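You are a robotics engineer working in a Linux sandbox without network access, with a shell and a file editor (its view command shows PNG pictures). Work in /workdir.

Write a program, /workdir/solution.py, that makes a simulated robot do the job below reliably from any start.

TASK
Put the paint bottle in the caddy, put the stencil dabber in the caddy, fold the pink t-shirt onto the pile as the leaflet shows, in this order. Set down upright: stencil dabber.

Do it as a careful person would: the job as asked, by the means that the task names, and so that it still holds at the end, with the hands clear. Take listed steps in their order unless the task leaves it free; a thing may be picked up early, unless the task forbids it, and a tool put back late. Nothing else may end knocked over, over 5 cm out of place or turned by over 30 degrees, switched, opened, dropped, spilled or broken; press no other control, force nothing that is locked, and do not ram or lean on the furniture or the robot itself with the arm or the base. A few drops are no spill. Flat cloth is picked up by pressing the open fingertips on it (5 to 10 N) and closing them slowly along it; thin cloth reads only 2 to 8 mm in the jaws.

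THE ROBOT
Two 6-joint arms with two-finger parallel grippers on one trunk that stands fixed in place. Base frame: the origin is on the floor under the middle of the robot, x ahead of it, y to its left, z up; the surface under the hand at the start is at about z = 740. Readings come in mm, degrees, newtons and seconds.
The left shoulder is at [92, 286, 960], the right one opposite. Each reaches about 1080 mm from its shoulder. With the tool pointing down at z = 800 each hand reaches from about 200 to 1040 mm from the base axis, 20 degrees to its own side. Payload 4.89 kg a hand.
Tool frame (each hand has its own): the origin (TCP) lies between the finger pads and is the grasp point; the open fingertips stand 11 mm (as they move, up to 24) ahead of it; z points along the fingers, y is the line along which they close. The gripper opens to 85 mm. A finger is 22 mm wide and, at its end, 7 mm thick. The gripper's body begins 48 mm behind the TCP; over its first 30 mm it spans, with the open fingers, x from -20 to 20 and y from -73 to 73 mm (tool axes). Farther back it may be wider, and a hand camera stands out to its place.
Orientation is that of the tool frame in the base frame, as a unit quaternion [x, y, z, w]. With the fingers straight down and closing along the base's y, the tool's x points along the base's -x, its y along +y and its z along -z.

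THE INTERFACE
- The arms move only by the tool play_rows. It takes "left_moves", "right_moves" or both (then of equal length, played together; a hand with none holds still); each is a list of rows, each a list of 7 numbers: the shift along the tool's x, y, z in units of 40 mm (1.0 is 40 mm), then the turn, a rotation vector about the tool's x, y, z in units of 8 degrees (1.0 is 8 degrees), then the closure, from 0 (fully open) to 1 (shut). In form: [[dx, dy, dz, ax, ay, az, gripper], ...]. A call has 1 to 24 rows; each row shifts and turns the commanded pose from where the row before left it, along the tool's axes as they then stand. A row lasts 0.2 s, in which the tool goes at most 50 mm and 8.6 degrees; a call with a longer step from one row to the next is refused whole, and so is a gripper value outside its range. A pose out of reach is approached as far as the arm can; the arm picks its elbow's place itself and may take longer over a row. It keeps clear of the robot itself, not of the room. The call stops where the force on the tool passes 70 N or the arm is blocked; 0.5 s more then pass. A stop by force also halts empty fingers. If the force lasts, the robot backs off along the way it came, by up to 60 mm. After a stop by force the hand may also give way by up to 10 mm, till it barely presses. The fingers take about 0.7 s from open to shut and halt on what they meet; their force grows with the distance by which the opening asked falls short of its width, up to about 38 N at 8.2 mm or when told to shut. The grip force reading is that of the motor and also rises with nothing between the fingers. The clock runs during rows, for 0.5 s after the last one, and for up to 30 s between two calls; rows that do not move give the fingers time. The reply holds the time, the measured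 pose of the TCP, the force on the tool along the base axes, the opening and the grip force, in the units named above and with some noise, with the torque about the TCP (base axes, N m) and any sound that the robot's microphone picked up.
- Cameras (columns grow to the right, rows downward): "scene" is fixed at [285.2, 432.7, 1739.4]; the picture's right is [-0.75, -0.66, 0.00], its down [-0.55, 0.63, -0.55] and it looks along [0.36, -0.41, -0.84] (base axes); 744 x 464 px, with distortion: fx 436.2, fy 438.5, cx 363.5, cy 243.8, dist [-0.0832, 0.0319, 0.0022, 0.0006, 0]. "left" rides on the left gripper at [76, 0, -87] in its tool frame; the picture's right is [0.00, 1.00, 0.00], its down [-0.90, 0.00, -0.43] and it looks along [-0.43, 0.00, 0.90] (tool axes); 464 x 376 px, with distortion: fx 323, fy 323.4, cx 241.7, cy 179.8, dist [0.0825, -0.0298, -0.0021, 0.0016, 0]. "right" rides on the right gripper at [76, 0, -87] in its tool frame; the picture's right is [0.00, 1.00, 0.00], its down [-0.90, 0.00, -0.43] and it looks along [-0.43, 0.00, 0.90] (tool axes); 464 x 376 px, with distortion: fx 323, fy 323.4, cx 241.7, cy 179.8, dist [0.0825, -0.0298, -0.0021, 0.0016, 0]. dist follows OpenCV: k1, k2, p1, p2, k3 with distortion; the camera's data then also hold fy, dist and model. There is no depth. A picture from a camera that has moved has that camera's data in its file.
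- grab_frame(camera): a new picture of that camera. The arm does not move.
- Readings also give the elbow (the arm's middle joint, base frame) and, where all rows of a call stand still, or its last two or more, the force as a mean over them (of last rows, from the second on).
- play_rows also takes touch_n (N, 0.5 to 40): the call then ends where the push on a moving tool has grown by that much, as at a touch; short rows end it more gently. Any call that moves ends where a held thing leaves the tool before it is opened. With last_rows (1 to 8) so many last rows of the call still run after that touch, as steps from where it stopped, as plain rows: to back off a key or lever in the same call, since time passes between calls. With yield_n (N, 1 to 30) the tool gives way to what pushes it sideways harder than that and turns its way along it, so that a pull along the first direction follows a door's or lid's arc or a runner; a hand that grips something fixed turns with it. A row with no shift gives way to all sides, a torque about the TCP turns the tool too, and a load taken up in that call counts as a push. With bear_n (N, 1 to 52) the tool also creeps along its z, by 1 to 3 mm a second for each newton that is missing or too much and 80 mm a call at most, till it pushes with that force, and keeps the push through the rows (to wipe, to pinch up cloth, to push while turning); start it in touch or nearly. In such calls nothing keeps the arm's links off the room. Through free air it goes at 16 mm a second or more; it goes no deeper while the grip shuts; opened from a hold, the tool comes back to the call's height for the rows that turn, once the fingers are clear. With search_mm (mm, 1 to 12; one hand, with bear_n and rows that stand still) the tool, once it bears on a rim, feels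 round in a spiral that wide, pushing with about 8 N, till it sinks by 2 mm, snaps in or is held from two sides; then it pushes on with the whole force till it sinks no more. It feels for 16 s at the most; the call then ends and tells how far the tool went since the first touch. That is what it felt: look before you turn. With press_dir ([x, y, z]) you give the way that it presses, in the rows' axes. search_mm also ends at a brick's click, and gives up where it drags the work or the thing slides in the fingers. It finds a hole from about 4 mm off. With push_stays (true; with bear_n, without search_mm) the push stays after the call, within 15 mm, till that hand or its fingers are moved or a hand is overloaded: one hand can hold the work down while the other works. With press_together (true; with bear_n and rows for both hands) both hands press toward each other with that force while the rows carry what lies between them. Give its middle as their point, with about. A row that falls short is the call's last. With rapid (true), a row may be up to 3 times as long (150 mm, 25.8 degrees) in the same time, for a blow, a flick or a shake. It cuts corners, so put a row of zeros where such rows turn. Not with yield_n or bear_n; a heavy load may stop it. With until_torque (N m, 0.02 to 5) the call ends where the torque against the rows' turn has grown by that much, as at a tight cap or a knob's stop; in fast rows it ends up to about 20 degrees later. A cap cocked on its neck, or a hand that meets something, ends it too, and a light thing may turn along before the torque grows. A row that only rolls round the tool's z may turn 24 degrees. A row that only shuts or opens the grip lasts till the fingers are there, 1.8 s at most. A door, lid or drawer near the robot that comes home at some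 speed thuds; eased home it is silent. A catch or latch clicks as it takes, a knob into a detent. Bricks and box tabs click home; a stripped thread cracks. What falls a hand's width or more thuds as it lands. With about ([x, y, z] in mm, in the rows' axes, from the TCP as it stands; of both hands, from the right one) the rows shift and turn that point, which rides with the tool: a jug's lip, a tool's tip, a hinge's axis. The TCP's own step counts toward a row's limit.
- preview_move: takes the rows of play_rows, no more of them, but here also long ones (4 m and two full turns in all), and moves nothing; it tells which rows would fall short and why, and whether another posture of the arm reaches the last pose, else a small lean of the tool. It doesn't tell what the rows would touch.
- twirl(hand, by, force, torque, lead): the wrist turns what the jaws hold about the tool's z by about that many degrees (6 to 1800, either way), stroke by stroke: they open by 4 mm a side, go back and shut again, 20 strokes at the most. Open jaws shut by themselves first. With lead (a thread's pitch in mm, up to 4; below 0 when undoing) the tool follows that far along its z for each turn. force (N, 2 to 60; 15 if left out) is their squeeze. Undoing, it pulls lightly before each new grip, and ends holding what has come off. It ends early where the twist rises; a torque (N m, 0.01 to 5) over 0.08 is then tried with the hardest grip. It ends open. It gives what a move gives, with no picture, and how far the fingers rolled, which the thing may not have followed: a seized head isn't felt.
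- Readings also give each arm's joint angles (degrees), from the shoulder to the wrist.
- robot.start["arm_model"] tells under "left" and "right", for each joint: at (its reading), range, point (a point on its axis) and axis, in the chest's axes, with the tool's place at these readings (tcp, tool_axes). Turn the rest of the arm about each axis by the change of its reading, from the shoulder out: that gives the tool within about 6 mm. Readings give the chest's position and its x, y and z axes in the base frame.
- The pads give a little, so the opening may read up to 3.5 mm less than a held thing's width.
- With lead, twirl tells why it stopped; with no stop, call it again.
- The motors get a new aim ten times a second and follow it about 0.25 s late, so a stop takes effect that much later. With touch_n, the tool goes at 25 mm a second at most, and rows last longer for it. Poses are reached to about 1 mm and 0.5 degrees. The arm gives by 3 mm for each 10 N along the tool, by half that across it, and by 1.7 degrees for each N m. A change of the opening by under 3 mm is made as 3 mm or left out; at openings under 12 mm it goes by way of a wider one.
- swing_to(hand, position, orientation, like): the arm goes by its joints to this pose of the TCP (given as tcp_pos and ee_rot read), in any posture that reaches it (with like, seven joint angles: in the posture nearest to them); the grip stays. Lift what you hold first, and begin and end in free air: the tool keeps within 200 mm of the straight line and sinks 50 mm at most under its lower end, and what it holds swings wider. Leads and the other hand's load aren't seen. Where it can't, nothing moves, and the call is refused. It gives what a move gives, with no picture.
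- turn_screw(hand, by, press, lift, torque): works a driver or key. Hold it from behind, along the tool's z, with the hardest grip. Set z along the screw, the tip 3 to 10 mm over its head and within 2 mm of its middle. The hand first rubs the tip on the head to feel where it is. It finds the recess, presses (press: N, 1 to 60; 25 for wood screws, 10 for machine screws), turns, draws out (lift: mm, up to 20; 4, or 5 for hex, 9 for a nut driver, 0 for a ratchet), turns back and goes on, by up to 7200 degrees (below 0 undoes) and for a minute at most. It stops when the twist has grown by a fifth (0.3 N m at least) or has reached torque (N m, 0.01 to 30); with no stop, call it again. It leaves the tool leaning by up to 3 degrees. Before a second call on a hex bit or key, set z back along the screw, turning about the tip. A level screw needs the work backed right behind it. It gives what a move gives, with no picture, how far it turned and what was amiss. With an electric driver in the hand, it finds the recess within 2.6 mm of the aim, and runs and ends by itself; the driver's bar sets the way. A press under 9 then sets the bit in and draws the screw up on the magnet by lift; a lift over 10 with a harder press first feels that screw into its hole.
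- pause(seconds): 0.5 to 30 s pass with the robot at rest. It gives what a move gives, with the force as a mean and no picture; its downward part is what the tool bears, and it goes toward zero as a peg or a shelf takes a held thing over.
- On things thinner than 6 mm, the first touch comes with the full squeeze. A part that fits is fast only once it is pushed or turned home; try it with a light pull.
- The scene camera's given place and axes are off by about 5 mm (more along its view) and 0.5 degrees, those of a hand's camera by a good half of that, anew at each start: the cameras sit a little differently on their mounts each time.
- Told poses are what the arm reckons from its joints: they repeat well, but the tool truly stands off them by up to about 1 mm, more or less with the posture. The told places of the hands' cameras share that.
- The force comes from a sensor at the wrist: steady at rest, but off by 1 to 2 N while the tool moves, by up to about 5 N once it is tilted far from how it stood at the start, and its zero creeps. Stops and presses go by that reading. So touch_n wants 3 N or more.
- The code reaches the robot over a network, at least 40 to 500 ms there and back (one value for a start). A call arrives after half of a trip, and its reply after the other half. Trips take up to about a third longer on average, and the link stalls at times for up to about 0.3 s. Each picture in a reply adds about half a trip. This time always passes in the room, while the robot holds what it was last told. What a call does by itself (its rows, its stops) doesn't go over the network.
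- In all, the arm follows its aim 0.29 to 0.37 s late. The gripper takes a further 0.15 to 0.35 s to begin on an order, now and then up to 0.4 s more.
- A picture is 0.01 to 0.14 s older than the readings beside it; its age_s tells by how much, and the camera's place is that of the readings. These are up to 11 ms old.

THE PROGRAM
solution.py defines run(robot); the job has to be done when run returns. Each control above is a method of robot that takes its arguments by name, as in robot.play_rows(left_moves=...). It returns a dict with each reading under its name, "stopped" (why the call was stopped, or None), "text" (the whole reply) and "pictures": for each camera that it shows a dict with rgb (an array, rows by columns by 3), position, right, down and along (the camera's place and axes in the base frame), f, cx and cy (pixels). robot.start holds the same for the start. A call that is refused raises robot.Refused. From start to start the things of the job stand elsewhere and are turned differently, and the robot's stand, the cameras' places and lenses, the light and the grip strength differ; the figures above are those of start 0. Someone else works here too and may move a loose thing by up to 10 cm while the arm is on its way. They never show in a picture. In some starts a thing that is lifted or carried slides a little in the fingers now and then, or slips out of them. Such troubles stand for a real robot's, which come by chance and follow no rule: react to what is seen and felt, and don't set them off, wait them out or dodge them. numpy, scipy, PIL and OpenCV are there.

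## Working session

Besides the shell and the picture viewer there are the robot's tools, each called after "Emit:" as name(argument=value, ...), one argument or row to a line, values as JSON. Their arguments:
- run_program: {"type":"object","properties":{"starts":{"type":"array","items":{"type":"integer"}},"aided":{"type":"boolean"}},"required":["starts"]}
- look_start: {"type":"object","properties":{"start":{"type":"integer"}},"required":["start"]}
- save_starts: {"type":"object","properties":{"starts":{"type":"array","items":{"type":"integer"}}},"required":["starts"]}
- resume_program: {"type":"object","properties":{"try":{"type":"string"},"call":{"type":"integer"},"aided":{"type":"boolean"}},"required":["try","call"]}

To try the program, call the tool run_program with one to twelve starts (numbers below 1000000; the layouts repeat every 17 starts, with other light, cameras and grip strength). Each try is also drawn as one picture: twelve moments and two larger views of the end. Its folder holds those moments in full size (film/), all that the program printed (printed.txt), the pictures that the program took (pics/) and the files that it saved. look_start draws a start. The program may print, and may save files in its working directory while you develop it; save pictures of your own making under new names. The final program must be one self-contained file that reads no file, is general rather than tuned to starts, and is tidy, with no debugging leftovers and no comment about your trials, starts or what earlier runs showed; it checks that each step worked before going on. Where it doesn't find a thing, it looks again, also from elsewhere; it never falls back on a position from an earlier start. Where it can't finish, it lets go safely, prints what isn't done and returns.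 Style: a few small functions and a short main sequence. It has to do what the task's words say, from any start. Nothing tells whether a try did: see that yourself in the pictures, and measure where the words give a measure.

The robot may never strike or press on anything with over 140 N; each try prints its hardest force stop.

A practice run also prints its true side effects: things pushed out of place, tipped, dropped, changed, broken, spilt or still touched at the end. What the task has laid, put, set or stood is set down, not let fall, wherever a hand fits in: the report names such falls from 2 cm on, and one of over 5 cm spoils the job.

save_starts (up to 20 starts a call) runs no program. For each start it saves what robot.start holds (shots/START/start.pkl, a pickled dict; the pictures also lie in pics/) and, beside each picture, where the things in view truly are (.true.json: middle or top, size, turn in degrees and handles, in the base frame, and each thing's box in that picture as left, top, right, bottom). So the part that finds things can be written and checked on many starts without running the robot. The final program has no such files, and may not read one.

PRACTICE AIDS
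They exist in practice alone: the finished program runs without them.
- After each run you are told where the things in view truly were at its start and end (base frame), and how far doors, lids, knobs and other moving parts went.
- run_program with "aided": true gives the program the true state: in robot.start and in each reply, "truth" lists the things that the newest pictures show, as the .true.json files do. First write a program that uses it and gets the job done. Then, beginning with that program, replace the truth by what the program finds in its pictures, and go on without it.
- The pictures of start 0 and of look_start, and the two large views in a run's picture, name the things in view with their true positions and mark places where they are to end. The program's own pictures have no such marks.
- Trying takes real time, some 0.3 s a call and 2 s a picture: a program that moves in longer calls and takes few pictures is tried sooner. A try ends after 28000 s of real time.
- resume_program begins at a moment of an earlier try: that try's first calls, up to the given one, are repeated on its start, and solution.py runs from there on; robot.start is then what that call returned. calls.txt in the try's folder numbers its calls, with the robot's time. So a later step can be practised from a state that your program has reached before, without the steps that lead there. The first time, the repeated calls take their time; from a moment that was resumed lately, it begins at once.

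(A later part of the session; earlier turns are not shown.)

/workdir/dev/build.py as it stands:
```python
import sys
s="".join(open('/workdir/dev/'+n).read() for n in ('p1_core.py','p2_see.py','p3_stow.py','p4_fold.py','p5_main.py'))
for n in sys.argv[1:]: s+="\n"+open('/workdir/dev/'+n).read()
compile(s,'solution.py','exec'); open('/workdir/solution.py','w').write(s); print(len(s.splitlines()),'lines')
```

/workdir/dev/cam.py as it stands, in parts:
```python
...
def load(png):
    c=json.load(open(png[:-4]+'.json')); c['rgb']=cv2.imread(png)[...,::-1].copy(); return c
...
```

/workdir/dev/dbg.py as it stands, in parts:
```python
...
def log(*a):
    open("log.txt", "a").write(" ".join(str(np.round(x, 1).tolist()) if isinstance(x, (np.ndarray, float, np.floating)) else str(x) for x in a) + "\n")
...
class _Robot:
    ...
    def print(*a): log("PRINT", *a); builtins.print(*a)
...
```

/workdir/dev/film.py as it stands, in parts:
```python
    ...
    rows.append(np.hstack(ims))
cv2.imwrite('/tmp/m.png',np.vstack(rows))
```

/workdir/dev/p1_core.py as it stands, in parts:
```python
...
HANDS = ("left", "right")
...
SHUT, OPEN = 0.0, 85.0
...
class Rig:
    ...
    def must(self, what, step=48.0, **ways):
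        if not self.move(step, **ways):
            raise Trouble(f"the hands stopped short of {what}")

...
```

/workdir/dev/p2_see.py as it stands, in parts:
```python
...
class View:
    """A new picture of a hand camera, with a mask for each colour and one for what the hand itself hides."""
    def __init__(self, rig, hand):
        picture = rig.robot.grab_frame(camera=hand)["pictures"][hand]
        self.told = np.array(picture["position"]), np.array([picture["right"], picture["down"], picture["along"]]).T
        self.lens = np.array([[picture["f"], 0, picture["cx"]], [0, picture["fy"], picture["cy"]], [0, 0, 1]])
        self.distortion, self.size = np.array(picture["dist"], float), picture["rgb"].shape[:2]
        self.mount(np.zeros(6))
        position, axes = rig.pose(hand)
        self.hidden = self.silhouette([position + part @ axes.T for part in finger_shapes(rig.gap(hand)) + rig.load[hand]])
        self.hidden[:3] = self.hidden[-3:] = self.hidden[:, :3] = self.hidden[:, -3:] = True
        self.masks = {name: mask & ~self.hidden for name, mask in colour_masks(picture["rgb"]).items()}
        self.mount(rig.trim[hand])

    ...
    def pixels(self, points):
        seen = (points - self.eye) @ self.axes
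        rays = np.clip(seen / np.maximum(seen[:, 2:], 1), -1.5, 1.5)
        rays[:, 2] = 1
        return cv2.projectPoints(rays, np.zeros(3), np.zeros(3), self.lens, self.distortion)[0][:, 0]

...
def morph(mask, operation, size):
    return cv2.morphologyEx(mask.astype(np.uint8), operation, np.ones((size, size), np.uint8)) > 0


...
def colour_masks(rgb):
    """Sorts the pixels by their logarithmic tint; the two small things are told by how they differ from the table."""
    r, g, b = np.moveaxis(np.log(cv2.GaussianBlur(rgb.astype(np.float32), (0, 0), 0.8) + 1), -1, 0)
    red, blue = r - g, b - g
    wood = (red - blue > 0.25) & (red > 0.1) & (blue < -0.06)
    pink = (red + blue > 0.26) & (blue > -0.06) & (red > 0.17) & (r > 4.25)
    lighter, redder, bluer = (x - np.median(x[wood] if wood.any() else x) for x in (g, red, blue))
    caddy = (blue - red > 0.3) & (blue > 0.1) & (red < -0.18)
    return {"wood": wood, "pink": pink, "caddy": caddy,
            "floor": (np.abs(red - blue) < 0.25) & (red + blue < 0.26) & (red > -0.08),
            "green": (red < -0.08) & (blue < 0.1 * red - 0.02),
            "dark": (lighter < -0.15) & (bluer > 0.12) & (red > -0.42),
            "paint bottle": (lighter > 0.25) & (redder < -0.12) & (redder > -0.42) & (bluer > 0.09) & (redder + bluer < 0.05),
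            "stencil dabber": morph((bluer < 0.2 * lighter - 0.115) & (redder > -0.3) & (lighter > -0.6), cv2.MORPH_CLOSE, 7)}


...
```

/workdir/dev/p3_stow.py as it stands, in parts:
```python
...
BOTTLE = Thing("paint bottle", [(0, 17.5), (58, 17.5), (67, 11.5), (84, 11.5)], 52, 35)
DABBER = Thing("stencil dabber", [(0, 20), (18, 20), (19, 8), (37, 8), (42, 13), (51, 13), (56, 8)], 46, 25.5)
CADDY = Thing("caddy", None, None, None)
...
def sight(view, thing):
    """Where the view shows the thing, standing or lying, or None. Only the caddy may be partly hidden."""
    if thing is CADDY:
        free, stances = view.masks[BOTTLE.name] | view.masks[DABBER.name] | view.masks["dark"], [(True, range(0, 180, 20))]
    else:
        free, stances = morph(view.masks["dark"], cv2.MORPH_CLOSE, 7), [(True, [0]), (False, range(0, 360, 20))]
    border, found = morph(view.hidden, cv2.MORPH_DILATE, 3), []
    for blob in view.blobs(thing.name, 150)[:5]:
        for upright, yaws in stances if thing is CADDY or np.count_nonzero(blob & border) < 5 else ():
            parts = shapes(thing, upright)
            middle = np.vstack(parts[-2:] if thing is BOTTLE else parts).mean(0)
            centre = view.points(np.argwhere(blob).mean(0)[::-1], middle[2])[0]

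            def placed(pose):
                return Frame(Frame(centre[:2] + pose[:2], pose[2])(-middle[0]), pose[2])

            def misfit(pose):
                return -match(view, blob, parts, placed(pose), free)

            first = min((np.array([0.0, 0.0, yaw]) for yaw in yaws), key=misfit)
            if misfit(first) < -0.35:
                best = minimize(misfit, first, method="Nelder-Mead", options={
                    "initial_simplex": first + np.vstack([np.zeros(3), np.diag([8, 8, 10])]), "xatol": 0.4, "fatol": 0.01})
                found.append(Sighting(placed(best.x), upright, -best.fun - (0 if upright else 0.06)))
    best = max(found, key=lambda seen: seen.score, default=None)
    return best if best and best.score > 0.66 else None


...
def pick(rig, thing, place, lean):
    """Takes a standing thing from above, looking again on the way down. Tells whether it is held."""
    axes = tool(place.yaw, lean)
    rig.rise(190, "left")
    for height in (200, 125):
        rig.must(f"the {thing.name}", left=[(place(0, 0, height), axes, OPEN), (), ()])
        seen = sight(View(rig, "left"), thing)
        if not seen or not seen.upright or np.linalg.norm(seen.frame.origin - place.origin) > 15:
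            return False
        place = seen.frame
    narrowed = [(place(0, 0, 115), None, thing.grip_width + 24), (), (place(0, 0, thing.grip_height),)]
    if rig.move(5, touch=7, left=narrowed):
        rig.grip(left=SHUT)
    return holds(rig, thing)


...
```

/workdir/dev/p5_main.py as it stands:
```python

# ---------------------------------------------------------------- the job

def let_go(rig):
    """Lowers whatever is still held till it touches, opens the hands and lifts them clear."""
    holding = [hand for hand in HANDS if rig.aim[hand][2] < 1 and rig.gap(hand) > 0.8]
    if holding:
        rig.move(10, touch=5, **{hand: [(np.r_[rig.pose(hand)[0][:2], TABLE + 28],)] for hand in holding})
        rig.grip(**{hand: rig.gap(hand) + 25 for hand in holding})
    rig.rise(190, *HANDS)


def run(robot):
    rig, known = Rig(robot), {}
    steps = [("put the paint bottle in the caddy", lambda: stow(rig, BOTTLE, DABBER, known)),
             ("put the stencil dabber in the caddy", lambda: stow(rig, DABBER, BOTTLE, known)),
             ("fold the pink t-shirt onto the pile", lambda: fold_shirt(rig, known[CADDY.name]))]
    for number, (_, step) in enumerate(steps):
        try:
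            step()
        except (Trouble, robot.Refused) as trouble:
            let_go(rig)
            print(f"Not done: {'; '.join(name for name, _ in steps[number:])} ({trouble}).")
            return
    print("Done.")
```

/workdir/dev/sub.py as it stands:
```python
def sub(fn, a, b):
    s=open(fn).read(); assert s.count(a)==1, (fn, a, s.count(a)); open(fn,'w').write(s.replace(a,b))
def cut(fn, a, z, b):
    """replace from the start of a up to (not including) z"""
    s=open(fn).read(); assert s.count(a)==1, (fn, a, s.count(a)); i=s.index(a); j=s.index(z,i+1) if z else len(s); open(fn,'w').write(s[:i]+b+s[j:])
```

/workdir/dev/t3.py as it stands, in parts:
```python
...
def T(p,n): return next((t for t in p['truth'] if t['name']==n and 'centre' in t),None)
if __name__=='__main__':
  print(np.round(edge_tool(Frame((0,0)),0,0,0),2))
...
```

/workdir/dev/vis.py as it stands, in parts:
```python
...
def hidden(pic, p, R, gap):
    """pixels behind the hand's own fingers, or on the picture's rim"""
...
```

Emit:
run_program(
  starts=[0,1,3,4,7,10],
  aided=true,
)

```text
start 0: the program ran to its end; ended at 132 s after 109 calls; force stops 0; side effects: none; picture: runs/028_start0/film.png
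truly, at the start (base frame, mm): paint bottle middle [562.0, 117.0, 782.0], turned -47.0 degrees; caddy top [738.0, 243.0, 744.0], turned -56.0 degrees; stencil dabber middle [591.0, 323.0, 768.0], turned 76.0 degrees; pink t-shirt middle [752.0, -125.0, 742.0], its own corners (two of the hem, then the upper outer ends) [[526.0, -298.0, 742.0], [516.0, 35.0, 742.0], [859.0, 130.0, 743.0], [874.0, -374.0, 743.0]], the middle of its top edge [955.0, -119.0, 742.0], 100% lying open; caddy middle [738.0, 243.0, 757.0], turned -56.0 degrees
truly, at the end (base frame, mm): paint bottle middle [763.0, 261.0, 786.0], turned -28.0 degrees; caddy top [738.0, 243.0, 744.0], turned -56.0 degrees; stencil dabber middle [711.0, 229.0, 772.0], turned 109.0 degrees; pink t-shirt middle [752.0, -125.0, 742.0], its own corners (two of the hem, then the upper outer ends) [[526.0, -298.0, 742.0], [516.0, 35.0, 742.0], [859.0, 130.0, 743.0], [874.0, -374.0, 743.0]], the middle of its top edge [955.0, -119.0, 742.0], 100% lying open; caddy middle [738.0, 243.0, 757.0], turned -56.0 degrees; folded green t-shirt middle [691.0, -555.0, 771.0], turned -61.0 degrees; folded green t-shirt middle [694.0, -567.0, 750.0], turned -64.0 degrees

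start 1: the program ran to its end; ended at 179 s after 143 calls; force stops 0; side effects: none; picture: runs/028_start1/film.png
truly, at the start (base frame, mm): paint bottle middle [559.0, 314.0, 782.0], turned -149.0 degrees; caddy top [760.0, 255.0, 744.0], turned -87.0 degrees; stencil dabber middle [444.0, 212.0, 768.0], turned 11.0 degrees; pink t-shirt middle [654.0, -85.0, 742.0], its own corners (two of the hem, then the upper outer ends) [[418.0, -245.0, 742.0], [427.0, 88.0, 742.0], [776.0, 164.0, 743.0], [762.0, -341.0, 743.0]], the middle of its top edge [857.0, -91.0, 742.0], 100% lying open; caddy middle [760.0, 255.0, 757.0], turned -87.0 degrees; folded green t-shirt middle [578.0, -447.0, 771.0], turned -70.0 degrees
truly, at the end (base frame, mm): paint bottle middle [792.0, 255.0, 786.0], turned -149.0 degrees; caddy top [760.0, 255.0, 744.0], turned -87.0 degrees; stencil dabber middle [729.0, 252.0, 772.0], turned 26.0 degrees; pink t-shirt middle [654.0, -85.0, 742.0], its own corners (two of the hem, then the upper outer ends) [[418.0, -245.0, 742.0], [427.0, 88.0, 742.0], [776.0, 164.0, 743.0], [762.0, -341.0, 743.0]], the middle of its top edge [857.0, -91.0, 742.0], 100% lying open; caddy middle [760.0, 255.0, 757.0], turned -87.0 degrees; folded green t-shirt middle [578.0, -447.0, 771.0], turned -70.0 degrees; folded green t-shirt middle [581.0, -453.0, 750.0], turned -73.0 degrees

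start 3: the program ran to its end; ended at 124 s after 109 calls; force stops 0; side effects: none; picture: runs/028_start3/film.png
truly, at the start (base frame, mm): paint bottle middle [621.0, 167.0, 782.0], turned -135.0 degrees; caddy top [819.0, 219.0, 744.0], turned -90.0 degrees; stencil dabber middle [619.0, 52.0, 768.0], turned 122.0 degrees; pink t-shirt middle [806.0, -191.0, 742.0], its own corners (two of the hem, then the upper outer ends) [[578.0, -362.0, 742.0], [571.0, -29.0, 742.0], [916.0, 64.0, 743.0], [926.0, -441.0, 743.0]], the middle of its top edge [1009.0, -187.0, 742.0], 100% lying open; caddy middle [819.0, 219.0, 757.0], turned -90.0 degrees
truly, at the end (base frame, mm): paint bottle middle [849.0, 218.0, 786.0], turned -126.0 degrees; caddy top [819.0, 219.0, 744.0], turned -90.0 degrees; stencil dabber middle [787.0, 218.0, 772.0], turned 140.0 degrees; pink t-shirt middle [806.0, -191.0, 742.0], its own corners (two of the hem, then the upper outer ends) [[578.0, -362.0, 742.0], [571.0, -29.0, 742.0], [916.0, 64.0, 743.0], [926.0, -441.0, 743.0]], the middle of its top edge [1009.0, -187.0, 742.0], 100% lying open; caddy middle [819.0, 219.0, 757.0], turned -90.0 degrees

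start 4: the program ran to its end; ended at 173 s after 119 calls; force stops 0; side effects: none; picture: runs/028_start4/film.png
truly, at the start (base frame, mm): paint bottle middle [767.0, 329.0, 782.0], turned -85.0 degrees; caddy top [941.0, 263.0, 744.0], turned -100.0 degrees; stencil dabber middle [645.0, 145.0, 768.0], turned 91.0 degrees; pink t-shirt middle [810.0, -83.0, 742.0], its own corners (two of the hem, then the upper outer ends) [[573.0, -242.0, 742.0], [585.0, 91.0, 742.0], [934.0, 165.0, 743.0], [916.0, -340.0, 743.0]], the middle of its top edge [1013.0, -90.0, 742.0], 100% lying open; caddy middle [941.0, 263.0, 757.0], turned -100.0 degrees
truly, at the end (base frame, mm): paint bottle middle [969.0, 254.0, 786.0], turned -91.0 degrees; stencil dabber middle [910.0, 265.0, 772.0], turned 107.0 degrees; pink t-shirt middle [810.0, -83.0, 742.0], its own corners (two of the hem, then the upper outer ends) [[573.0, -242.0, 742.0], [585.0, 91.0, 742.0], [934.0, 165.0, 743.0], [916.0, -340.0, 743.0]], the middle of its top edge [1013.0, -90.0, 742.0], 100% lying open; caddy middle [941.0, 263.0, 757.0], turned -100.0 degrees; folded green t-shirt middle [804.0, -537.0, 771.0], turned -104.0 degrees; folded green t-shirt middle [800.0, -547.0, 750.0], turned -106.0 degrees

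start 7: the program ran to its end; ended at 137 s after 109 calls; force stops 0; side effects: none; picture: runs/028_start7/film.png
truly, at the start (base frame, mm): paint bottle middle [570.0, 210.0, 782.0], turned -40.0 degrees; caddy top [840.0, 239.0, 744.0], turned -105.0 degrees; stencil dabber middle [679.0, 189.0, 768.0], turned -140.0 degrees; pink t-shirt middle [754.0, -140.0, 742.0], its own corners (two of the hem, then the upper outer ends) [[530.0, -316.0, 742.0], [516.0, 17.0, 742.0], [856.0, 116.0, 744.0], [879.0, -387.0, 743.0]], the middle of its top edge [957.0, -131.0, 742.0], 100% lying open; caddy middle [840.0, 239.0, 757.0], turned -105.0 degrees
truly, at the end (base frame, mm): paint bottle middle [869.0, 230.0, 786.0], turned -31.0 degrees; caddy top [840.0, 239.0, 744.0], turned -105.0 degrees; stencil dabber middle [808.0, 246.0, 772.0], turned -171.0 degrees; pink t-shirt middle [754.0, -140.0, 742.0], its own corners (two of the hem, then the upper outer ends) [[530.0, -316.0, 742.0], [516.0, 17.0, 742.0], [856.0, 116.0, 744.0], [879.0, -387.0, 743.0]], the middle of its top edge [957.0, -131.0, 742.0], 100% lying open; caddy middle [840.0, 239.0, 757.0], turned -105.0 degrees; folded green t-shirt middle [743.0, -524.0, 771.0], turned -92.0 degrees; folded green t-shirt middle [742.0, -535.0, 750.0], turned -95.0 degrees

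start 10: the program ran to its end; ended at 145 s after 109 calls; force stops 0; side effects: none; picture: runs/028_start10/film.png
truly, at the start (base frame, mm): paint bottle middle [563.0, 127.0, 782.0], turned 119.0 degrees; caddy top [783.0, 219.0, 744.0], turned -65.0 degrees; stencil dabber middle [622.0, 68.0, 768.0], turned -89.0 degrees; pink t-shirt middle [776.0, -130.0, 742.0], its own corners (two of the hem, then the upper outer ends) [[544.0, -297.0, 742.0], [545.0, 36.0, 742.0], [891.0, 122.0, 743.0], [891.0, -383.0, 743.0]], the middle of its top edge [979.0, -130.0, 742.0], 100% lying open; caddy middle [783.0, 219.0, 757.0], turned -65.0 degrees
truly, at the end (base frame, mm): paint bottle middle [812.0, 232.0, 786.0], turned 150.0 degrees; caddy top [783.0, 219.0, 744.0], turned -65.0 degrees; stencil dabber middle [755.0, 205.0, 772.0], turned -74.0 degrees; pink t-shirt middle [776.0, -130.0, 742.0], its own corners (two of the hem, then the upper outer ends) [[544.0, -297.0, 742.0], [545.0, 36.0, 742.0], [891.0, 122.0, 743.0], [891.0, -383.0, 743.0]], the middle of its top edge [979.0, -130.0, 742.0], 100% lying open; caddy middle [783.0, 219.0, 757.0], turned -65.0 degrees; folded green t-shirt middle [798.0, -553.0, 771.0], turned -76.0 degrees
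```

```bash
cd /workdir; for s in 0 1 3 4 7 10; do echo == $s; grep -e topple -e TROUBLE -e '!!' -e "take_lying" -e " False" -e "no pick" -e Error runs/028_start$s/log.txt | sed -e 's/, /,/g' -e 's/ | r .*//' | cut -c1-150; done; cat runs/028_start0/printed.txt
```

```text
== 0
[pick paint bottle False lean 30] c15 t=18 real=16 | l [561,120,939] F=-0.5 gap=85.1
no pick
[pick stencil dabber False lean 30] c70 t=85 real=77 | l [592,324,939] F=-0.6 gap=84.8
no pick
== 1
[pick paint bottle False lean 30] c27 t=34 real=30 | l [560,312,940] F=0.9 gap=85.3
no pick
[pick stencil dabber False lean 30] c104 t=131 real=120 | l [447,210,939] F=0.3 gap=85.3
no pick
== 3
[pick paint bottle False lean 30] c15 t=16 real=15 | l [619,168,940] F=0.2 gap=85.3
no pick
[pick stencil dabber False lean 30] c70 t=79 real=74 | l [616,52,939] F=0.3 gap=85.3
no pick
== 4
[pick paint bottle False lean 30] c19 t=27 real=24 | l [764,328,940] F=0.5 gap=85.2
no pick
[pick stencil dabber False lean 30] c80 t=114 real=102 | l [640,143,940] F=0.0 gap=85.2
no pick
== 7
[pick paint bottle False lean 30] c15 t=19 real=16 | l [571,209,939] F=-0.5 gap=85.3
no pick
[pick stencil dabber False lean 30] c70 t=88 real=81 | l [681,189,940] F=0.4 gap=85.3
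no pick
== 10
[pick paint bottle False lean 30] c15 t=19 real=16 | l [565,127,940] F=-0.8 gap=85.2
no pick
[pick stencil dabber False lean 30] c70 t=92 real=82 | l [624,67,941] F=-0.8 gap=84.8
no pick
```

View /workdir/runs/028_start1/film.png

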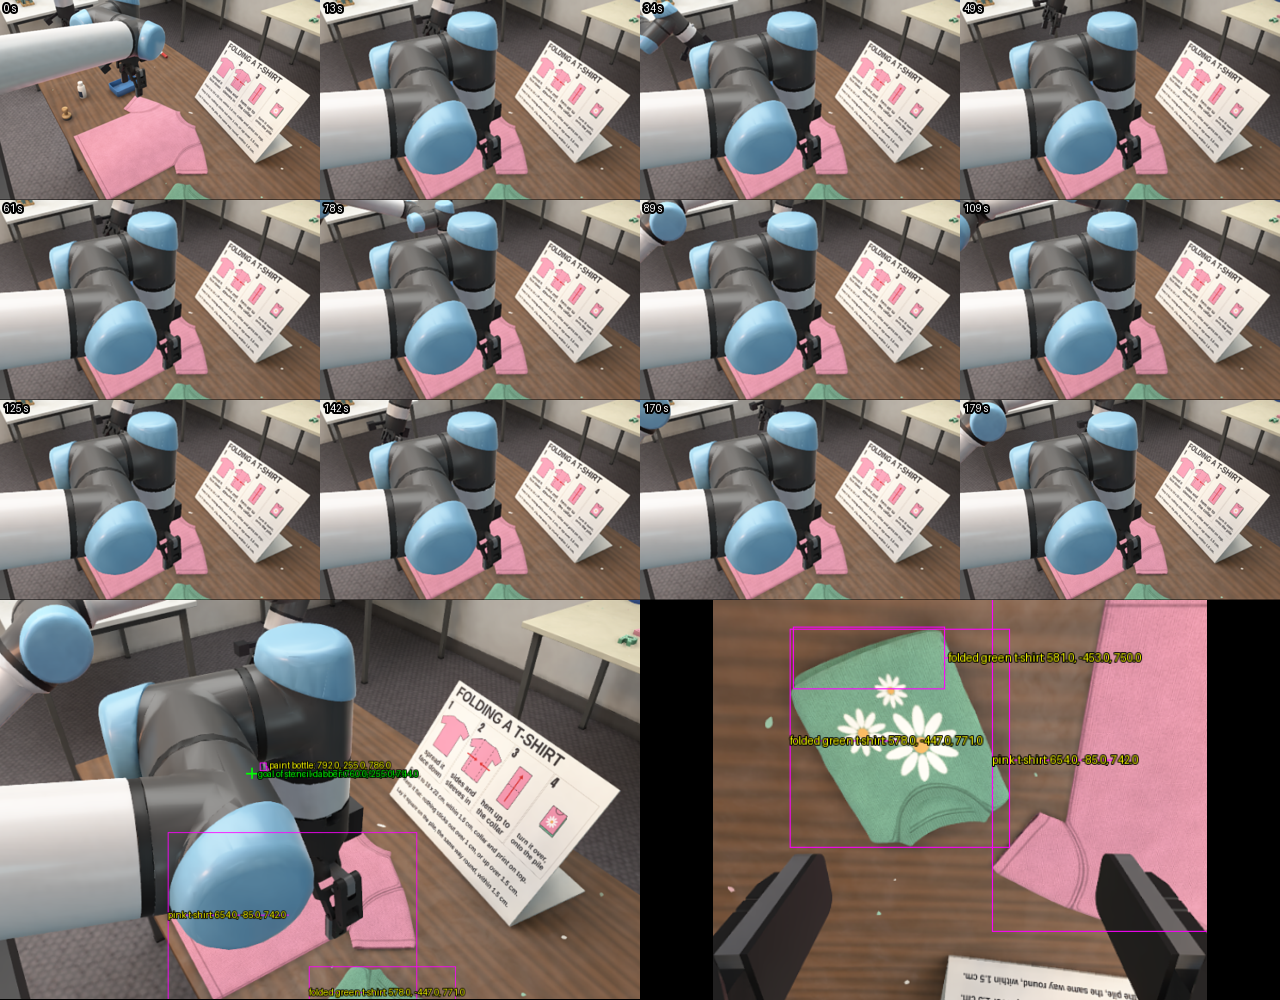

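```bash
cd /workdir/dev; python3 - <<'EOF'
from sub import *
sub('p3_stow.py','''    for height in (200, 125):
        rig.must(f"the {thing.name}", left=[(place(0, 0, height), axes, OPEN), (), ()])''','''    for height in (200, 125):
        before = (height - thing.grip_height) * np.tan(np.radians(lean))
        rig.must(f"the {thing.name}", left=[(place(-before, 0, height), axes, OPEN), (), ()])''')
EOF
python3 build.py dbg.py v2.py
```

```text
1102 lines
```

Emit:
run_program(
  starts=[0,1,3,7,10],
  aided=true,
)

```text
start 0: the program ran to its end; ended at 109 s after 80 calls; force stops 0; side effects: none; picture: runs/029_start0/film.png
truly, at the start (base frame, mm): paint bottle middle [562.0, 117.0, 782.0], turned -47.0 degrees; caddy top [738.0, 243.0, 744.0], turned -56.0 degrees; stencil dabber middle [591.0, 323.0, 768.0], turned 76.0 degrees; pink t-shirt middle [752.0, -125.0, 742.0], its own corners (two of the hem, then the upper outer ends) [[526.0, -298.0, 742.0], [516.0, 35.0, 742.0], [859.0, 130.0, 743.0], [874.0, -374.0, 743.0]], the middle of its top edge [955.0, -119.0, 742.0], 100% lying open; caddy middle [738.0, 243.0, 757.0], turned -56.0 degrees
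truly, at the end (base frame, mm): paint bottle middle [562.0, 105.0, 758.0], turned -12.0 degrees; caddy top [738.0, 243.0, 744.0], turned -56.0 degrees; stencil dabber middle [591.0, 323.0, 768.0], turned 76.0 degrees; pink t-shirt middle [752.0, -125.0, 742.0], its own corners (two of the hem, then the upper outer ends) [[526.0, -298.0, 742.0], [516.0, 35.0, 742.0], [859.0, 130.0, 743.0], [874.0, -374.0, 743.0]], the middle of its top edge [955.0, -119.0, 742.0], 100% lying open; folded green t-shirt middle [691.0, -555.0, 771.0], turned -61.0 degrees; caddy middle [738.0, 243.0, 757.0], turned -56.0 degrees; folded green t-shirt middle [694.0, -567.0, 750.0], turned -64.0 degrees

start 1: the program ran to its end; ended at 142 s after 104 calls; force stops 0; side effects: none; picture: runs/029_start1/film.png
truly, at the start (base frame, mm): paint bottle middle [559.0, 314.0, 782.0], turned -149.0 degrees; caddy top [760.0, 255.0, 744.0], turned -87.0 degrees; stencil dabber middle [444.0, 212.0, 768.0], turned 11.0 degrees; pink t-shirt middle [654.0, -85.0, 742.0], its own corners (two of the hem, then the upper outer ends) [[418.0, -245.0, 742.0], [427.0, 88.0, 742.0], [776.0, 164.0, 743.0], [762.0, -341.0, 743.0]], the middle of its top edge [857.0, -91.0, 742.0], 100% lying open; caddy middle [760.0, 255.0, 757.0], turned -87.0 degrees; folded green t-shirt middle [578.0, -447.0, 771.0], turned -70.0 degrees
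truly, at the end (base frame, mm): paint bottle middle [562.0, 307.0, 758.0], turned 50.0 degrees; stencil dabber middle [444.0, 212.0, 768.0], turned 11.0 degrees; pink t-shirt middle [654.0, -85.0, 742.0], its own corners (two of the hem, then the upper outer ends) [[418.0, -245.0, 742.0], [427.0, 88.0, 742.0], [776.0, 164.0, 743.0], [762.0, -341.0, 743.0]], the middle of its top edge [857.0, -91.0, 742.0], 100% lying open; folded green t-shirt middle [578.0, -447.0, 771.0], turned -70.0 degrees; folded green t-shirt middle [581.0, -453.0, 750.0], turned -73.0 degrees; caddy middle [760.0, 255.0, 757.0], turned -87.0 degrees

start 3: the program ran to its end; ended at 266 s after 216 calls; force stops 0; side effects: none; picture: runs/029_start3/film.png
truly, at the start (base frame, mm): paint bottle middle [621.0, 167.0, 782.0], turned -135.0 degrees; caddy top [819.0, 219.0, 744.0], turned -90.0 degrees; stencil dabber middle [619.0, 52.0, 768.0], turned 122.0 degrees; pink t-shirt middle [806.0, -191.0, 742.0], its own corners (two of the hem, then the upper outer ends) [[578.0, -362.0, 742.0], [571.0, -29.0, 742.0], [916.0, 64.0, 743.0], [926.0, -441.0, 743.0]], the middle of its top edge [1009.0, -187.0, 742.0], 100% lying open; caddy middle [819.0, 219.0, 757.0], turned -90.0 degrees
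truly, at the end (base frame, mm): paint bottle middle [708.0, 343.0, 758.0], turned 84.0 degrees; stencil dabber middle [784.0, 214.0, 761.0], turned -107.0 degrees; pink t-shirt middle [806.0, -191.0, 742.0], its own corners (two of the hem, then the upper outer ends) [[578.0, -362.0, 742.0], [571.0, -29.0, 742.0], [916.0, 64.0, 743.0], [926.0, -441.0, 743.0]], the middle of its top edge [1009.0, -187.0, 742.0], 100% lying open; caddy middle [819.0, 219.0, 757.0], turned -90.0 degrees

start 7: the program ran to its end; ended at 266 s after 211 calls; force stops 0; side effects: none; picture: runs/029_start7/film.png
truly, at the start (base frame, mm): paint bottle middle [570.0, 210.0, 782.0], turned -40.0 degrees; caddy top [840.0, 239.0, 744.0], turned -105.0 degrees; stencil dabber middle [679.0, 189.0, 768.0], turned -140.0 degrees; pink t-shirt middle [754.0, -140.0, 742.0], its own corners (two of the hem, then the upper outer ends) [[530.0, -316.0, 742.0], [516.0, 17.0, 742.0], [856.0, 116.0, 744.0], [879.0, -387.0, 743.0]], the middle of its top edge [957.0, -131.0, 742.0], 100% lying open; caddy middle [840.0, 239.0, 757.0], turned -105.0 degrees
truly, at the end (base frame, mm): caddy top [840.0, 239.0, 744.0], turned -105.0 degrees; stencil dabber middle [868.0, 231.0, 772.0], turned -59.0 degrees; pink t-shirt middle [754.0, -140.0, 742.0], its own corners (two of the hem, then the upper outer ends) [[530.0, -316.0, 742.0], [516.0, 17.0, 742.0], [856.0, 116.0, 744.0], [879.0, -387.0, 743.0]], the middle of its top edge [957.0, -131.0, 742.0], 100% lying open; caddy middle [840.0, 239.0, 757.0], turned -105.0 degrees; folded green t-shirt middle [743.0, -524.0, 771.0], turned -92.0 degrees; folded green t-shirt middle [742.0, -535.0, 750.0], turned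 -95.0 degrees; marker pen middle [1200.0, 390.0, 749.0], turned -95.0 degrees

start 10: the program ran to its end; ended at 237 s after 145 calls; force stops 0; side effects: none; picture: runs/029_start10/film.png
truly, at the start (base frame, mm): paint bottle middle [563.0, 127.0, 782.0], turned 119.0 degrees; caddy top [783.0, 219.0, 744.0], turned -65.0 degrees; stencil dabber middle [622.0, 68.0, 768.0], turned -89.0 degrees; pink t-shirt middle [776.0, -130.0, 742.0], its own corners (two of the hem, then the upper outer ends) [[544.0, -297.0, 742.0], [545.0, 36.0, 742.0], [891.0, 122.0, 743.0], [891.0, -383.0, 743.0]], the middle of its top edge [979.0, -130.0, 742.0], 100% lying open; caddy middle [783.0, 219.0, 757.0], turned -65.0 degrees
truly, at the end (base frame, mm): paint bottle middle [817.0, 235.0, 786.0], turned 106.0 degrees; caddy top [782.0, 219.0, 744.0], turned -65.0 degrees; stencil dabber middle [775.0, 194.0, 772.0], turned 179.0 degrees; pink t-shirt middle [776.0, -130.0, 742.0], its own corners (two of the hem, then the upper outer ends) [[544.0, -297.0, 742.0], [545.0, 36.0, 742.0], [891.0, 122.0, 743.0], [891.0, -383.0, 743.0]], the middle of its top edge [979.0, -130.0, 742.0], 100% lying open; caddy middle [782.0, 219.0, 757.0], turned -65.0 degrees; folded green t-shirt middle [798.0, -553.0, 771.0], turned -76.0 degrees
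```

```bash
cd /workdir; for s in 0 1 3 7 10; do echo == $s; grep -e topple -e TROUBLE -e '!!' -e "take_lying" -e " False" -e "no pick" -e Error runs/029_start$s/log.txt | sed -e 's/, /,/g' -e 's/ | r .*//' -e 's/ t=[0-9]* real=[0-9]*//' | cut -c1-150; done
```

```text
== 0
topple paint bottle 110 False
TROUBLE the paint bottle was not found
TROUBLE the paint bottle was not found
== 1
topple paint bottle 150 False
TROUBLE the paint bottle was not found
TROUBLE the paint bottle was not found
== 3
topple paint bottle -150 True
  find paint bottle [876.7,238.5] False 0.7 err [36.7,13.5]
[take_lying paint bottle 0 -> 20.440179303995915] c45 | l [828,220,864] F=-1.1 gap=29.2
[pick paint bottle False lean 0] c69 | l [688,345,940] F=0.3 gap=85.3
[pick paint bottle False lean 0] c84 | l [688,345,941] F=0.3 gap=85.3
[pick paint bottle False lean 0] c99 | l [688,345,940] F=-0.1 gap=85.3
[pick paint bottle False lean 0] c114 | l [690,344,940] F=-0.1 gap=85.3
[pick paint bottle False lean 0] c129 | l [688,345,940] F=0.1 gap=85.3
[pick paint bottle False lean 0] c144 | l [688,344,941] F=-0.4 gap=85.3
[pick paint bottle False lean 0] c159 | l [688,345,941] F=0.0 gap=85.3
TROUBLE the paint bottle would not stand in the caddy
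topple stencil dabber -110 True
TROUBLE the stencil dabber was not found
== 7
topple paint bottle -110 False
[pick paint bottle False lean 0] c40 | l [563,192,941] F=0.3 gap=85.3
[pick paint bottle False lean 0] c55 | l [564,193,940] F=0.3 gap=84.8
[pick paint bottle False lean 0] c70 | l [564,194,939] F=-0.1 gap=84.8
[pick paint bottle False lean 0] c85 | l [562,192,940] F=0.5 gap=84.8
[pick paint bottle False lean 0] c100 | l [562,192,940] F=0.4 gap=84.8
[pick paint bottle False lean 0] c115 | l [564,192,940] F=0.6 gap=84.8
[pick paint bottle False lean 0] c130 | l [565,192,940] F=0.4 gap=84.8
[pick paint bottle False lean 0] c145 | l [562,192,940] F=0.6 gap=84.8
TROUBLE the paint bottle would not stand in the caddy
topple stencil dabber 60 False
== 10
topple paint bottle -60 False
  find paint bottle [567.3,182.0] False 0.8 err [3.3,41.0]
[take_lying paint bottle 0 -> 88.83512632959344] c44 | l [566,130,865] F=-1.0 gap=34.4
  find paint bottle [726.8,343.3] False 0.8 err [43.8,-4.7]
[take_lying paint bottle 38 -> -6.111315661458485] c60 | l [664,351,865] F=-1.0 gap=34.4
topple stencil dabber -110 True
```

```bash
cd /workdir/dev; cat > t5.py <<'EOF'
import pickle,sys,numpy as np,cv2
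exec("".join(open('/workdir/dev/'+n).read() for n in ('p1_core.py','p2_see.py','p3_stow.py')))
class FR:
    def __init__(s,p): s.p=p; s.robot=s; s.load={h:[] for h in HANDS}; s.trim={h:np.zeros(6) for h in HANDS}
    def grab_frame(s,camera): return {"pictures":{camera:s.p}}
    def pose(s,h): return s.p['pose']
    def gap(s,h): return s.p['gap']
def view(p): return View(FR(p),p['hand'])
def truth(p,name):
    return next((t for t in p['truth'] if t['name']==name and 'centre' in t),None)
if __name__=='__main__':
    tiles=[]
    for s in (0,1,3,7,10):
        S=pickle.load(open(f'/workdir/runs/029_start{s}/store.pkl','rb'))
        for th,zl in ((BOTTLE,775),(DABBER,766)):
            got=[]
            for k,p in enumerate(S):
                t=truth(p,th.name)
                if not t or t['centre'][2]>zl: continue
                v=view(p); px=v.pixels(np.array([t['centre']],float))[0]
                if not(50<px[0]<414 and 50<px[1]<300): continue
                key=tuple((px//40).astype(int))
                if key in got or len(got)>=3: continue
                got.append(key)
                if len(got)==1: print(s,t)
                r=sight(v,th)
                im=cv2.getRectSubPix(p['rgb'][...,::-1].copy(),(120,120),tuple(map(float,px)))
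                m=np.dstack([v.masks['dark'],v.masks[th.name],v.hidden]).astype(np.uint8)*255
                m=cv2.getRectSubPix(m,(120,120),tuple(map(float,px)))
                tile=cv2.resize(np.hstack([im,m]),None,fx=1.5,fy=1.5,interpolation=cv2.INTER_CUBIC)
                cv2.putText(tile,f"{s}/{k} "+(f"{r.upright} {r.score:.2f}" if r else 'None'),(2,12),0,0.45,(0,255,255),1); tiles.append(tile)
    while len(tiles)%5: tiles.append(tiles[0]*0)
    cv2.imwrite('/tmp/m.png',np.vstack([np.hstack(tiles[i:i+5]) for i in range(0,len(tiles),5)]))
EOF
python3 t5.py
```

```text
0 {'name': 'paint bottle', 'centre': [562.0, 105.0, 758.0], 'size': [35.0, 35.0, 84.0], 'yaw': -12.0, 'tilt': 90, 'foot_top_z': [737.0, 778.0]}
1 {'name': 'paint bottle', 'centre': [562.0, 307.0, 758.0], 'size': [35.0, 35.0, 84.0], 'yaw': 50.0, 'tilt': 90, 'foot_top_z': [733.0, 782.0]}
3 {'name': 'paint bottle', 'centre': [840.0, 225.0, 762.0], 'size': [35.0, 35.0, 84.0], 'yaw': 111.0, 'tilt': 90, 'foot_top_z': [743.0, 780.0]}
3 {'name': 'stencil dabber', 'centre': [784.0, 214.0, 761.0], 'size': [40.0, 40.0, 56.0], 'yaw': -107.0, 'tilt': 101, 'foot_top_z': [728.0, 794.0]}
7 {'name': 'paint bottle', 'centre': [571.0, 207.0, 758.0], 'size': [35.0, 35.0, 84.0], 'yaw': 137.0, 'tilt': 90, 'foot_top_z': [735.0, 780.0]}
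10 {'name': 'paint bottle', 'centre': [564.0, 141.0, 758.0], 'size': [35.0, 35.0, 84.0], 'yaw': -1.0, 'tilt': 90, 'foot_top_z': [736.0, 779.0]}
```

View /tmp/m.png

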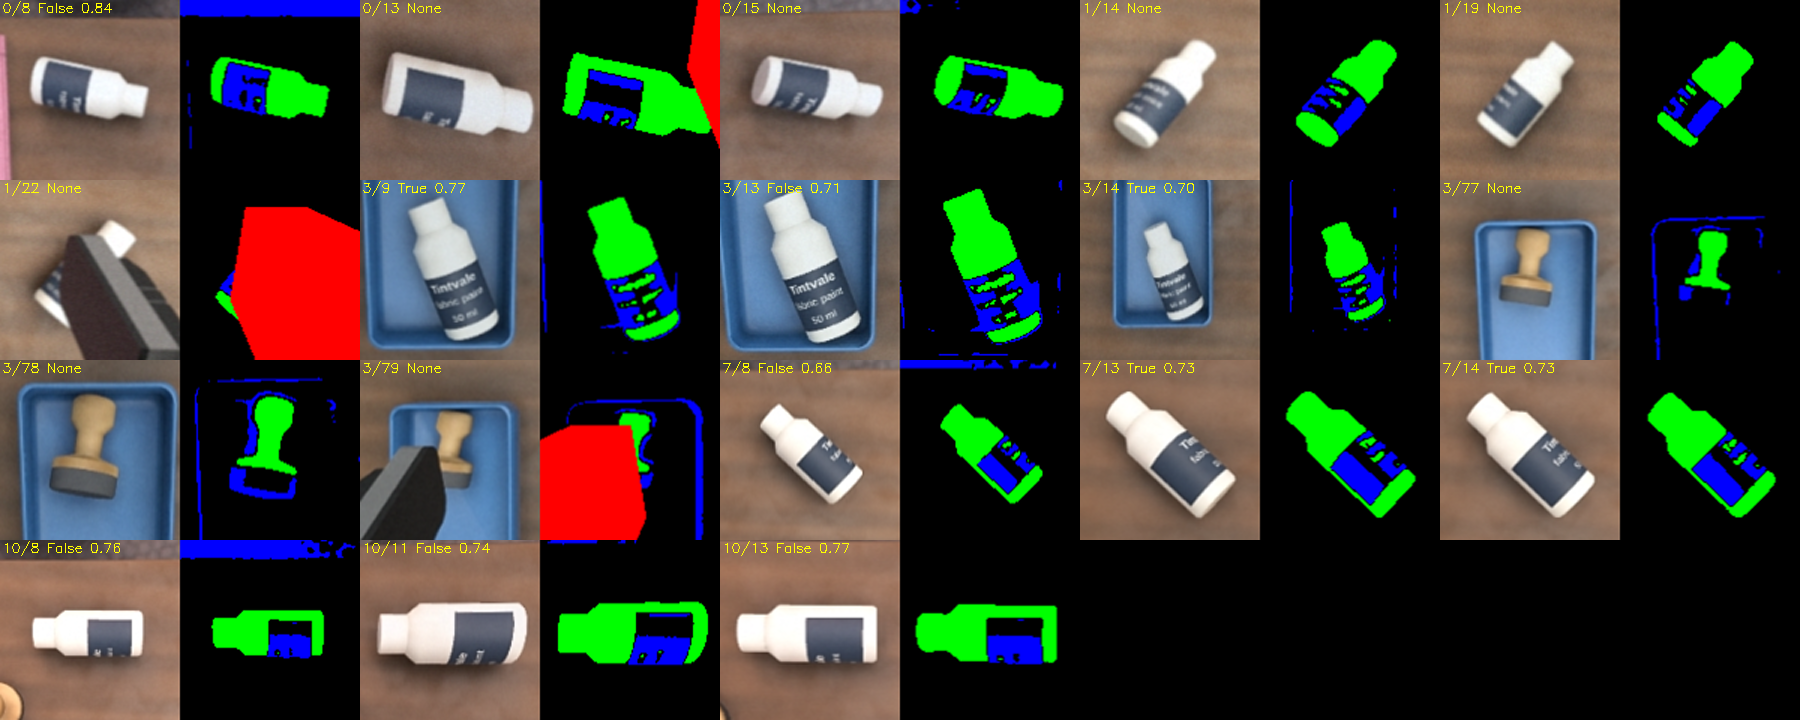

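```bash
cd /workdir/dev; cat > t6.py <<'EOF'
from t5 import *
def feats(p):
    r,g,b=np.moveaxis(np.log(cv2.GaussianBlur(p['rgb'].astype(np.float32),(0,0),0.8)+1),-1,0); red,blue=r-g,b-g
    wood=(red-blue>0.25)&(red>0.1)&(blue<-0.06)
    return np.dstack([x-np.median(x[wood]) for x in (g,red,blue)]+[red,blue])
for s,k,name,pts in [(0,13,'paint bottle',[(55,85),(70,100),(60,75)]),(1,19,'paint bottle',[(50,110),(75,125)]),(7,13,'paint bottle',[(100,115),(110,105),(125,90)]),(10,11,'paint bottle',[(110,75),(120,85),(120,100)]),
    (3,13,'paint bottle',[(100,105),(125,135),(40,90),(140,90),(160,30)]),(3,78,'stencil dabber',[(75,122),(90,125),(55,50),(120,120),(85,60),(80,100),(20,100)])]:
    p=pickle.load(open(f'/workdir/runs/029_start{s}/store.pkl','rb'))[k]; v=view(p); px=v.pixels(np.array([truth(p,name)['centre']],float))[0]; F=feats(p)
    print(s,k,[np.round(F[int(px[1]+y/1.5-60),int(px[0]+x/1.5-60)],2).astype(float).round(2).tolist() for x,y in pts])
EOF
python3 t6.py
```

```text
0 13 [[-0.1, -0.32, 0.34, -0.09, 0.19], [-0.05, -0.34, 0.33, -0.12, 0.17], [-0.31, -0.32, 0.34, -0.1, 0.19]]
1 19 [[-0.13, -0.27, 0.32, -0.05, 0.11], [-0.33, -0.38, 0.39, -0.16, 0.17]]
7 13 [[-0.36, -0.4, 0.41, -0.14, 0.2], [-0.09, -0.32, 0.33, -0.06, 0.12], [0.06, -0.23, 0.24, 0.03, 0.02]]
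10 11 [[-0.14, -0.28, 0.32, 0.0, 0.13], [-0.11, -0.31, 0.33, -0.03, 0.14], [-0.2, -0.34, 0.35, -0.05, 0.16]]
3 13 [[0.54, -0.26, 0.26, -0.06, 0.06], [-0.27, -0.42, 0.41, -0.21, 0.2], [0.29, -0.57, 0.49, -0.37, 0.29], [-0.11, -0.63, 0.53, -0.42, 0.32], [-0.05, -0.2, 0.25, 0.01, 0.05]]
3 78 [[-0.08, -0.23, 0.23, -0.03, 0.04], [-0.04, -0.22, 0.23, -0.03, 0.03], [0.08, -0.53, 0.5, -0.33, 0.3], [0.12, -0.44, 0.41, -0.25, 0.22], [0.37, -0.01, -0.15, 0.18, -0.35], [0.39, -0.01, -0.16, 0.19, -0.35], [-0.32, -0.3, 0.34, -0.11, 0.14]]
```

```bash
cd /workdir/dev; python3 - <<'EOF'
from sub import *
sub('p2_see.py','"dark": (lighter < -0.15) & (bluer > 0.12) & (red > -0.42),','"dark": (lighter < 0.3) & (bluer > 0.13) & (redder > -0.45) & (redder + bluer < 0.13),')
sub('p3_stow.py','morph(view.masks["dark"], cv2.MORPH_CLOSE, 7)','morph(view.masks["dark"] | view.masks[thing.name], cv2.MORPH_CLOSE, 5)')
EOF
cat > t7.py <<'EOF'
from t5 import *
import glob
from multiprocessing import Pool
def job(f):
    S=pickle.load(open(f,'rb')); out=[]; seen=set()
    for k,p in enumerate(S):
        if p['hand']!='left' or p['gap']<80: continue
        key=tuple(np.round(p['pose'][0]/15))+tuple(tuple(t['centre']) for t in p['truth'] if t['name'] in (BOTTLE.name,DABBER.name) and 'centre' in t)
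        if key in seen: continue
        seen.add(key); v=view(p)
        for th in (BOTTLE,DABBER,CADDY):
            t=truth(p,th.name); r=sight(v,th)
            if not t:
                if r: out.append((f,k,th.name,None,r.upright,r.score,999))
                continue
            px=v.pixels(np.array([t['centre']],float))[0].round().astype(int)
            vis=60<px[0]<404 and 60<px[1]<316 and not v.hidden[px[1]-50:px[1]+50,px[0]-50:px[0]+50].any()
            up=t.get('tilt',0)<20
            if not r:
                if vis: out.append((f,k,th.name,up,None,0,0))
                continue
            c=r.frame() if r.upright else r.frame(42 if th is BOTTLE else 28)
            out.append((f,k,th.name,up,r.upright,r.score,np.linalg.norm(c[:2]-t['centre'][:2])))
    return out
fs=[f for a in sys.argv[1:] for f in sorted(glob.glob(f'/workdir/runs/{a}_start*/store.pkl'))]
R=sum(Pool(8).map(job,fs),[])
for th in (BOTTLE,DABBER,CADDY):
    for up in (True,False):
        q=[r for r in R if r[2]==th.name and r[3]==up and r[4]==up]
        if q: print(th.name,up,len(q),'score',np.percentile([r[5] for r in q],[0,5,50]).round(2),'err',np.percentile([r[6] for r in q],[50,95,100]).round(1))
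for r in R:
    if r[3]!=r[4] or (r[6]>9 and r[2]!='caddy'): print(r[0].split('/')[3],r[1:5],round(r[5],2),round(r[6]))
EOF
nproc; time python3 t7.py 029 028 023
```

```text
2
paint bottle True 234 score [0.74 0.88 0.96] err [ 2.5  5.6 11.5]
paint bottle False 38 score [0.85 0.87 0.92] err [2.1 4.4 6.8]
stencil dabber True 236 score [0.73 0.91 0.96] err [ 2.5  6.7 11. ]
stencil dabber False 5 score [0.9  0.9  0.92] err [3.1 3.4 3.5]
caddy True 364 score [0.86 0.93 0.99] err [   2.3   17.1 1119.6]
029_start10 (6, 'stencil dabber', True, None) 0 0
029_start3 (8, 'paint bottle', False, True) 0.95 20
029_start3 (9, 'paint bottle', False, True) 0.89 16
029_start3 (15, 'paint bottle', False, True) 0.96 21
029_start3 (16, 'paint bottle', False, True) 0.93 22
029_start3 (28, 'paint bottle', False, True) 0.95 23
029_start3 (35, 'paint bottle', False, True) 0.94 23
029_start3 (73, 'paint bottle', False, True) 0.94 15
029_start3 (79, 'paint bottle', False, True) 0.95 23
029_start3 (80, 'paint bottle', False, True) 0.93 23
029_start3 (85, 'paint bottle', False, True) 0.93 15
029_start7 (7, 'stencil dabber', True, None) 0 0
028_start0 (29, 'paint bottle', True, True) 0.74 12
023_start6 (7, 'stencil dabber', True, True) 0.91 11
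real	0m19.586s
user	0m35.853s
sys	0m1.334s
```

```bash
cd /workdir/dev; sed -i 's/out.append((f,k,th.name,up,r.upright,r.score,np.linalg.norm(c\[:2\]-t\[.centre.\]\[:2\])))/out.append((f,k,th.name,up,r.upright,r.score,np.linalg.norm(c[:2]-t["centre"][:2]),int(np.linalg.norm(v.eye[:2]-t["centre"][:2]))))/; s/(r\[6\]>9 and r\[2\]!=.caddy.)/r[6]>(40 if r[2]=="caddy" else 13)/; s/round(r\[6\]))/round(r[6]),r[7:])/' t7.py; python3 t7.py 029 028 023 | tail -n +6 | cut -c1-100; python3 - <<'EOF'
from t5 import *
ims=[]
for r,k in (('029_start10',6),('029_start7',7)):
    p=pickle.load(open(f'/workdir/runs/{r}/store.pkl','rb'))[k]; v=view(p)
    ims+= [p['rgb'][...,::-1], np.dstack([v.masks['dark'],v.masks[DABBER.name],v.hidden]).astype(np.uint8)*255]
cv2.imwrite('/tmp/m.png',cv2.resize(np.hstack(ims),None,fx=0.7,fy=0.7))
EOF
```

```text
029_start10 (6, 'stencil dabber', True, None) 0 0 ()
029_start10 (24, 'caddy', True, True) 0.93 53 (247,)
029_start10 (40, 'caddy', True, True) 0.92 1120 (313,)
029_start3 (8, 'paint bottle', False, True) 0.95 20 (214,)
029_start3 (9, 'paint bottle', False, True) 0.89 16 (54,)
029_start3 (15, 'paint bottle', False, True) 0.96 21 (9,)
029_start3 (16, 'paint bottle', False, True) 0.93 22 (16,)
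029_start3 (28, 'paint bottle', False, True) 0.95 23 (14,)
029_start3 (35, 'paint bottle', False, True) 0.94 23 (14,)
029_start3 (73, 'paint bottle', False, True) 0.94 15 (83,)
029_start3 (76, 'caddy', True, True) 0.99 1111 (355,)
029_start3 (79, 'paint bottle', False, True) 0.95 23 (15,)
029_start3 (80, 'paint bottle', False, True) 0.93 23 (15,)
029_start3 (85, 'paint bottle', False, True) 0.93 15 (82,)
029_start7 (7, 'stencil dabber', True, None) 0 0 ()
028_start3 (29, 'caddy', True, True) 0.96 1088 (312,)
```

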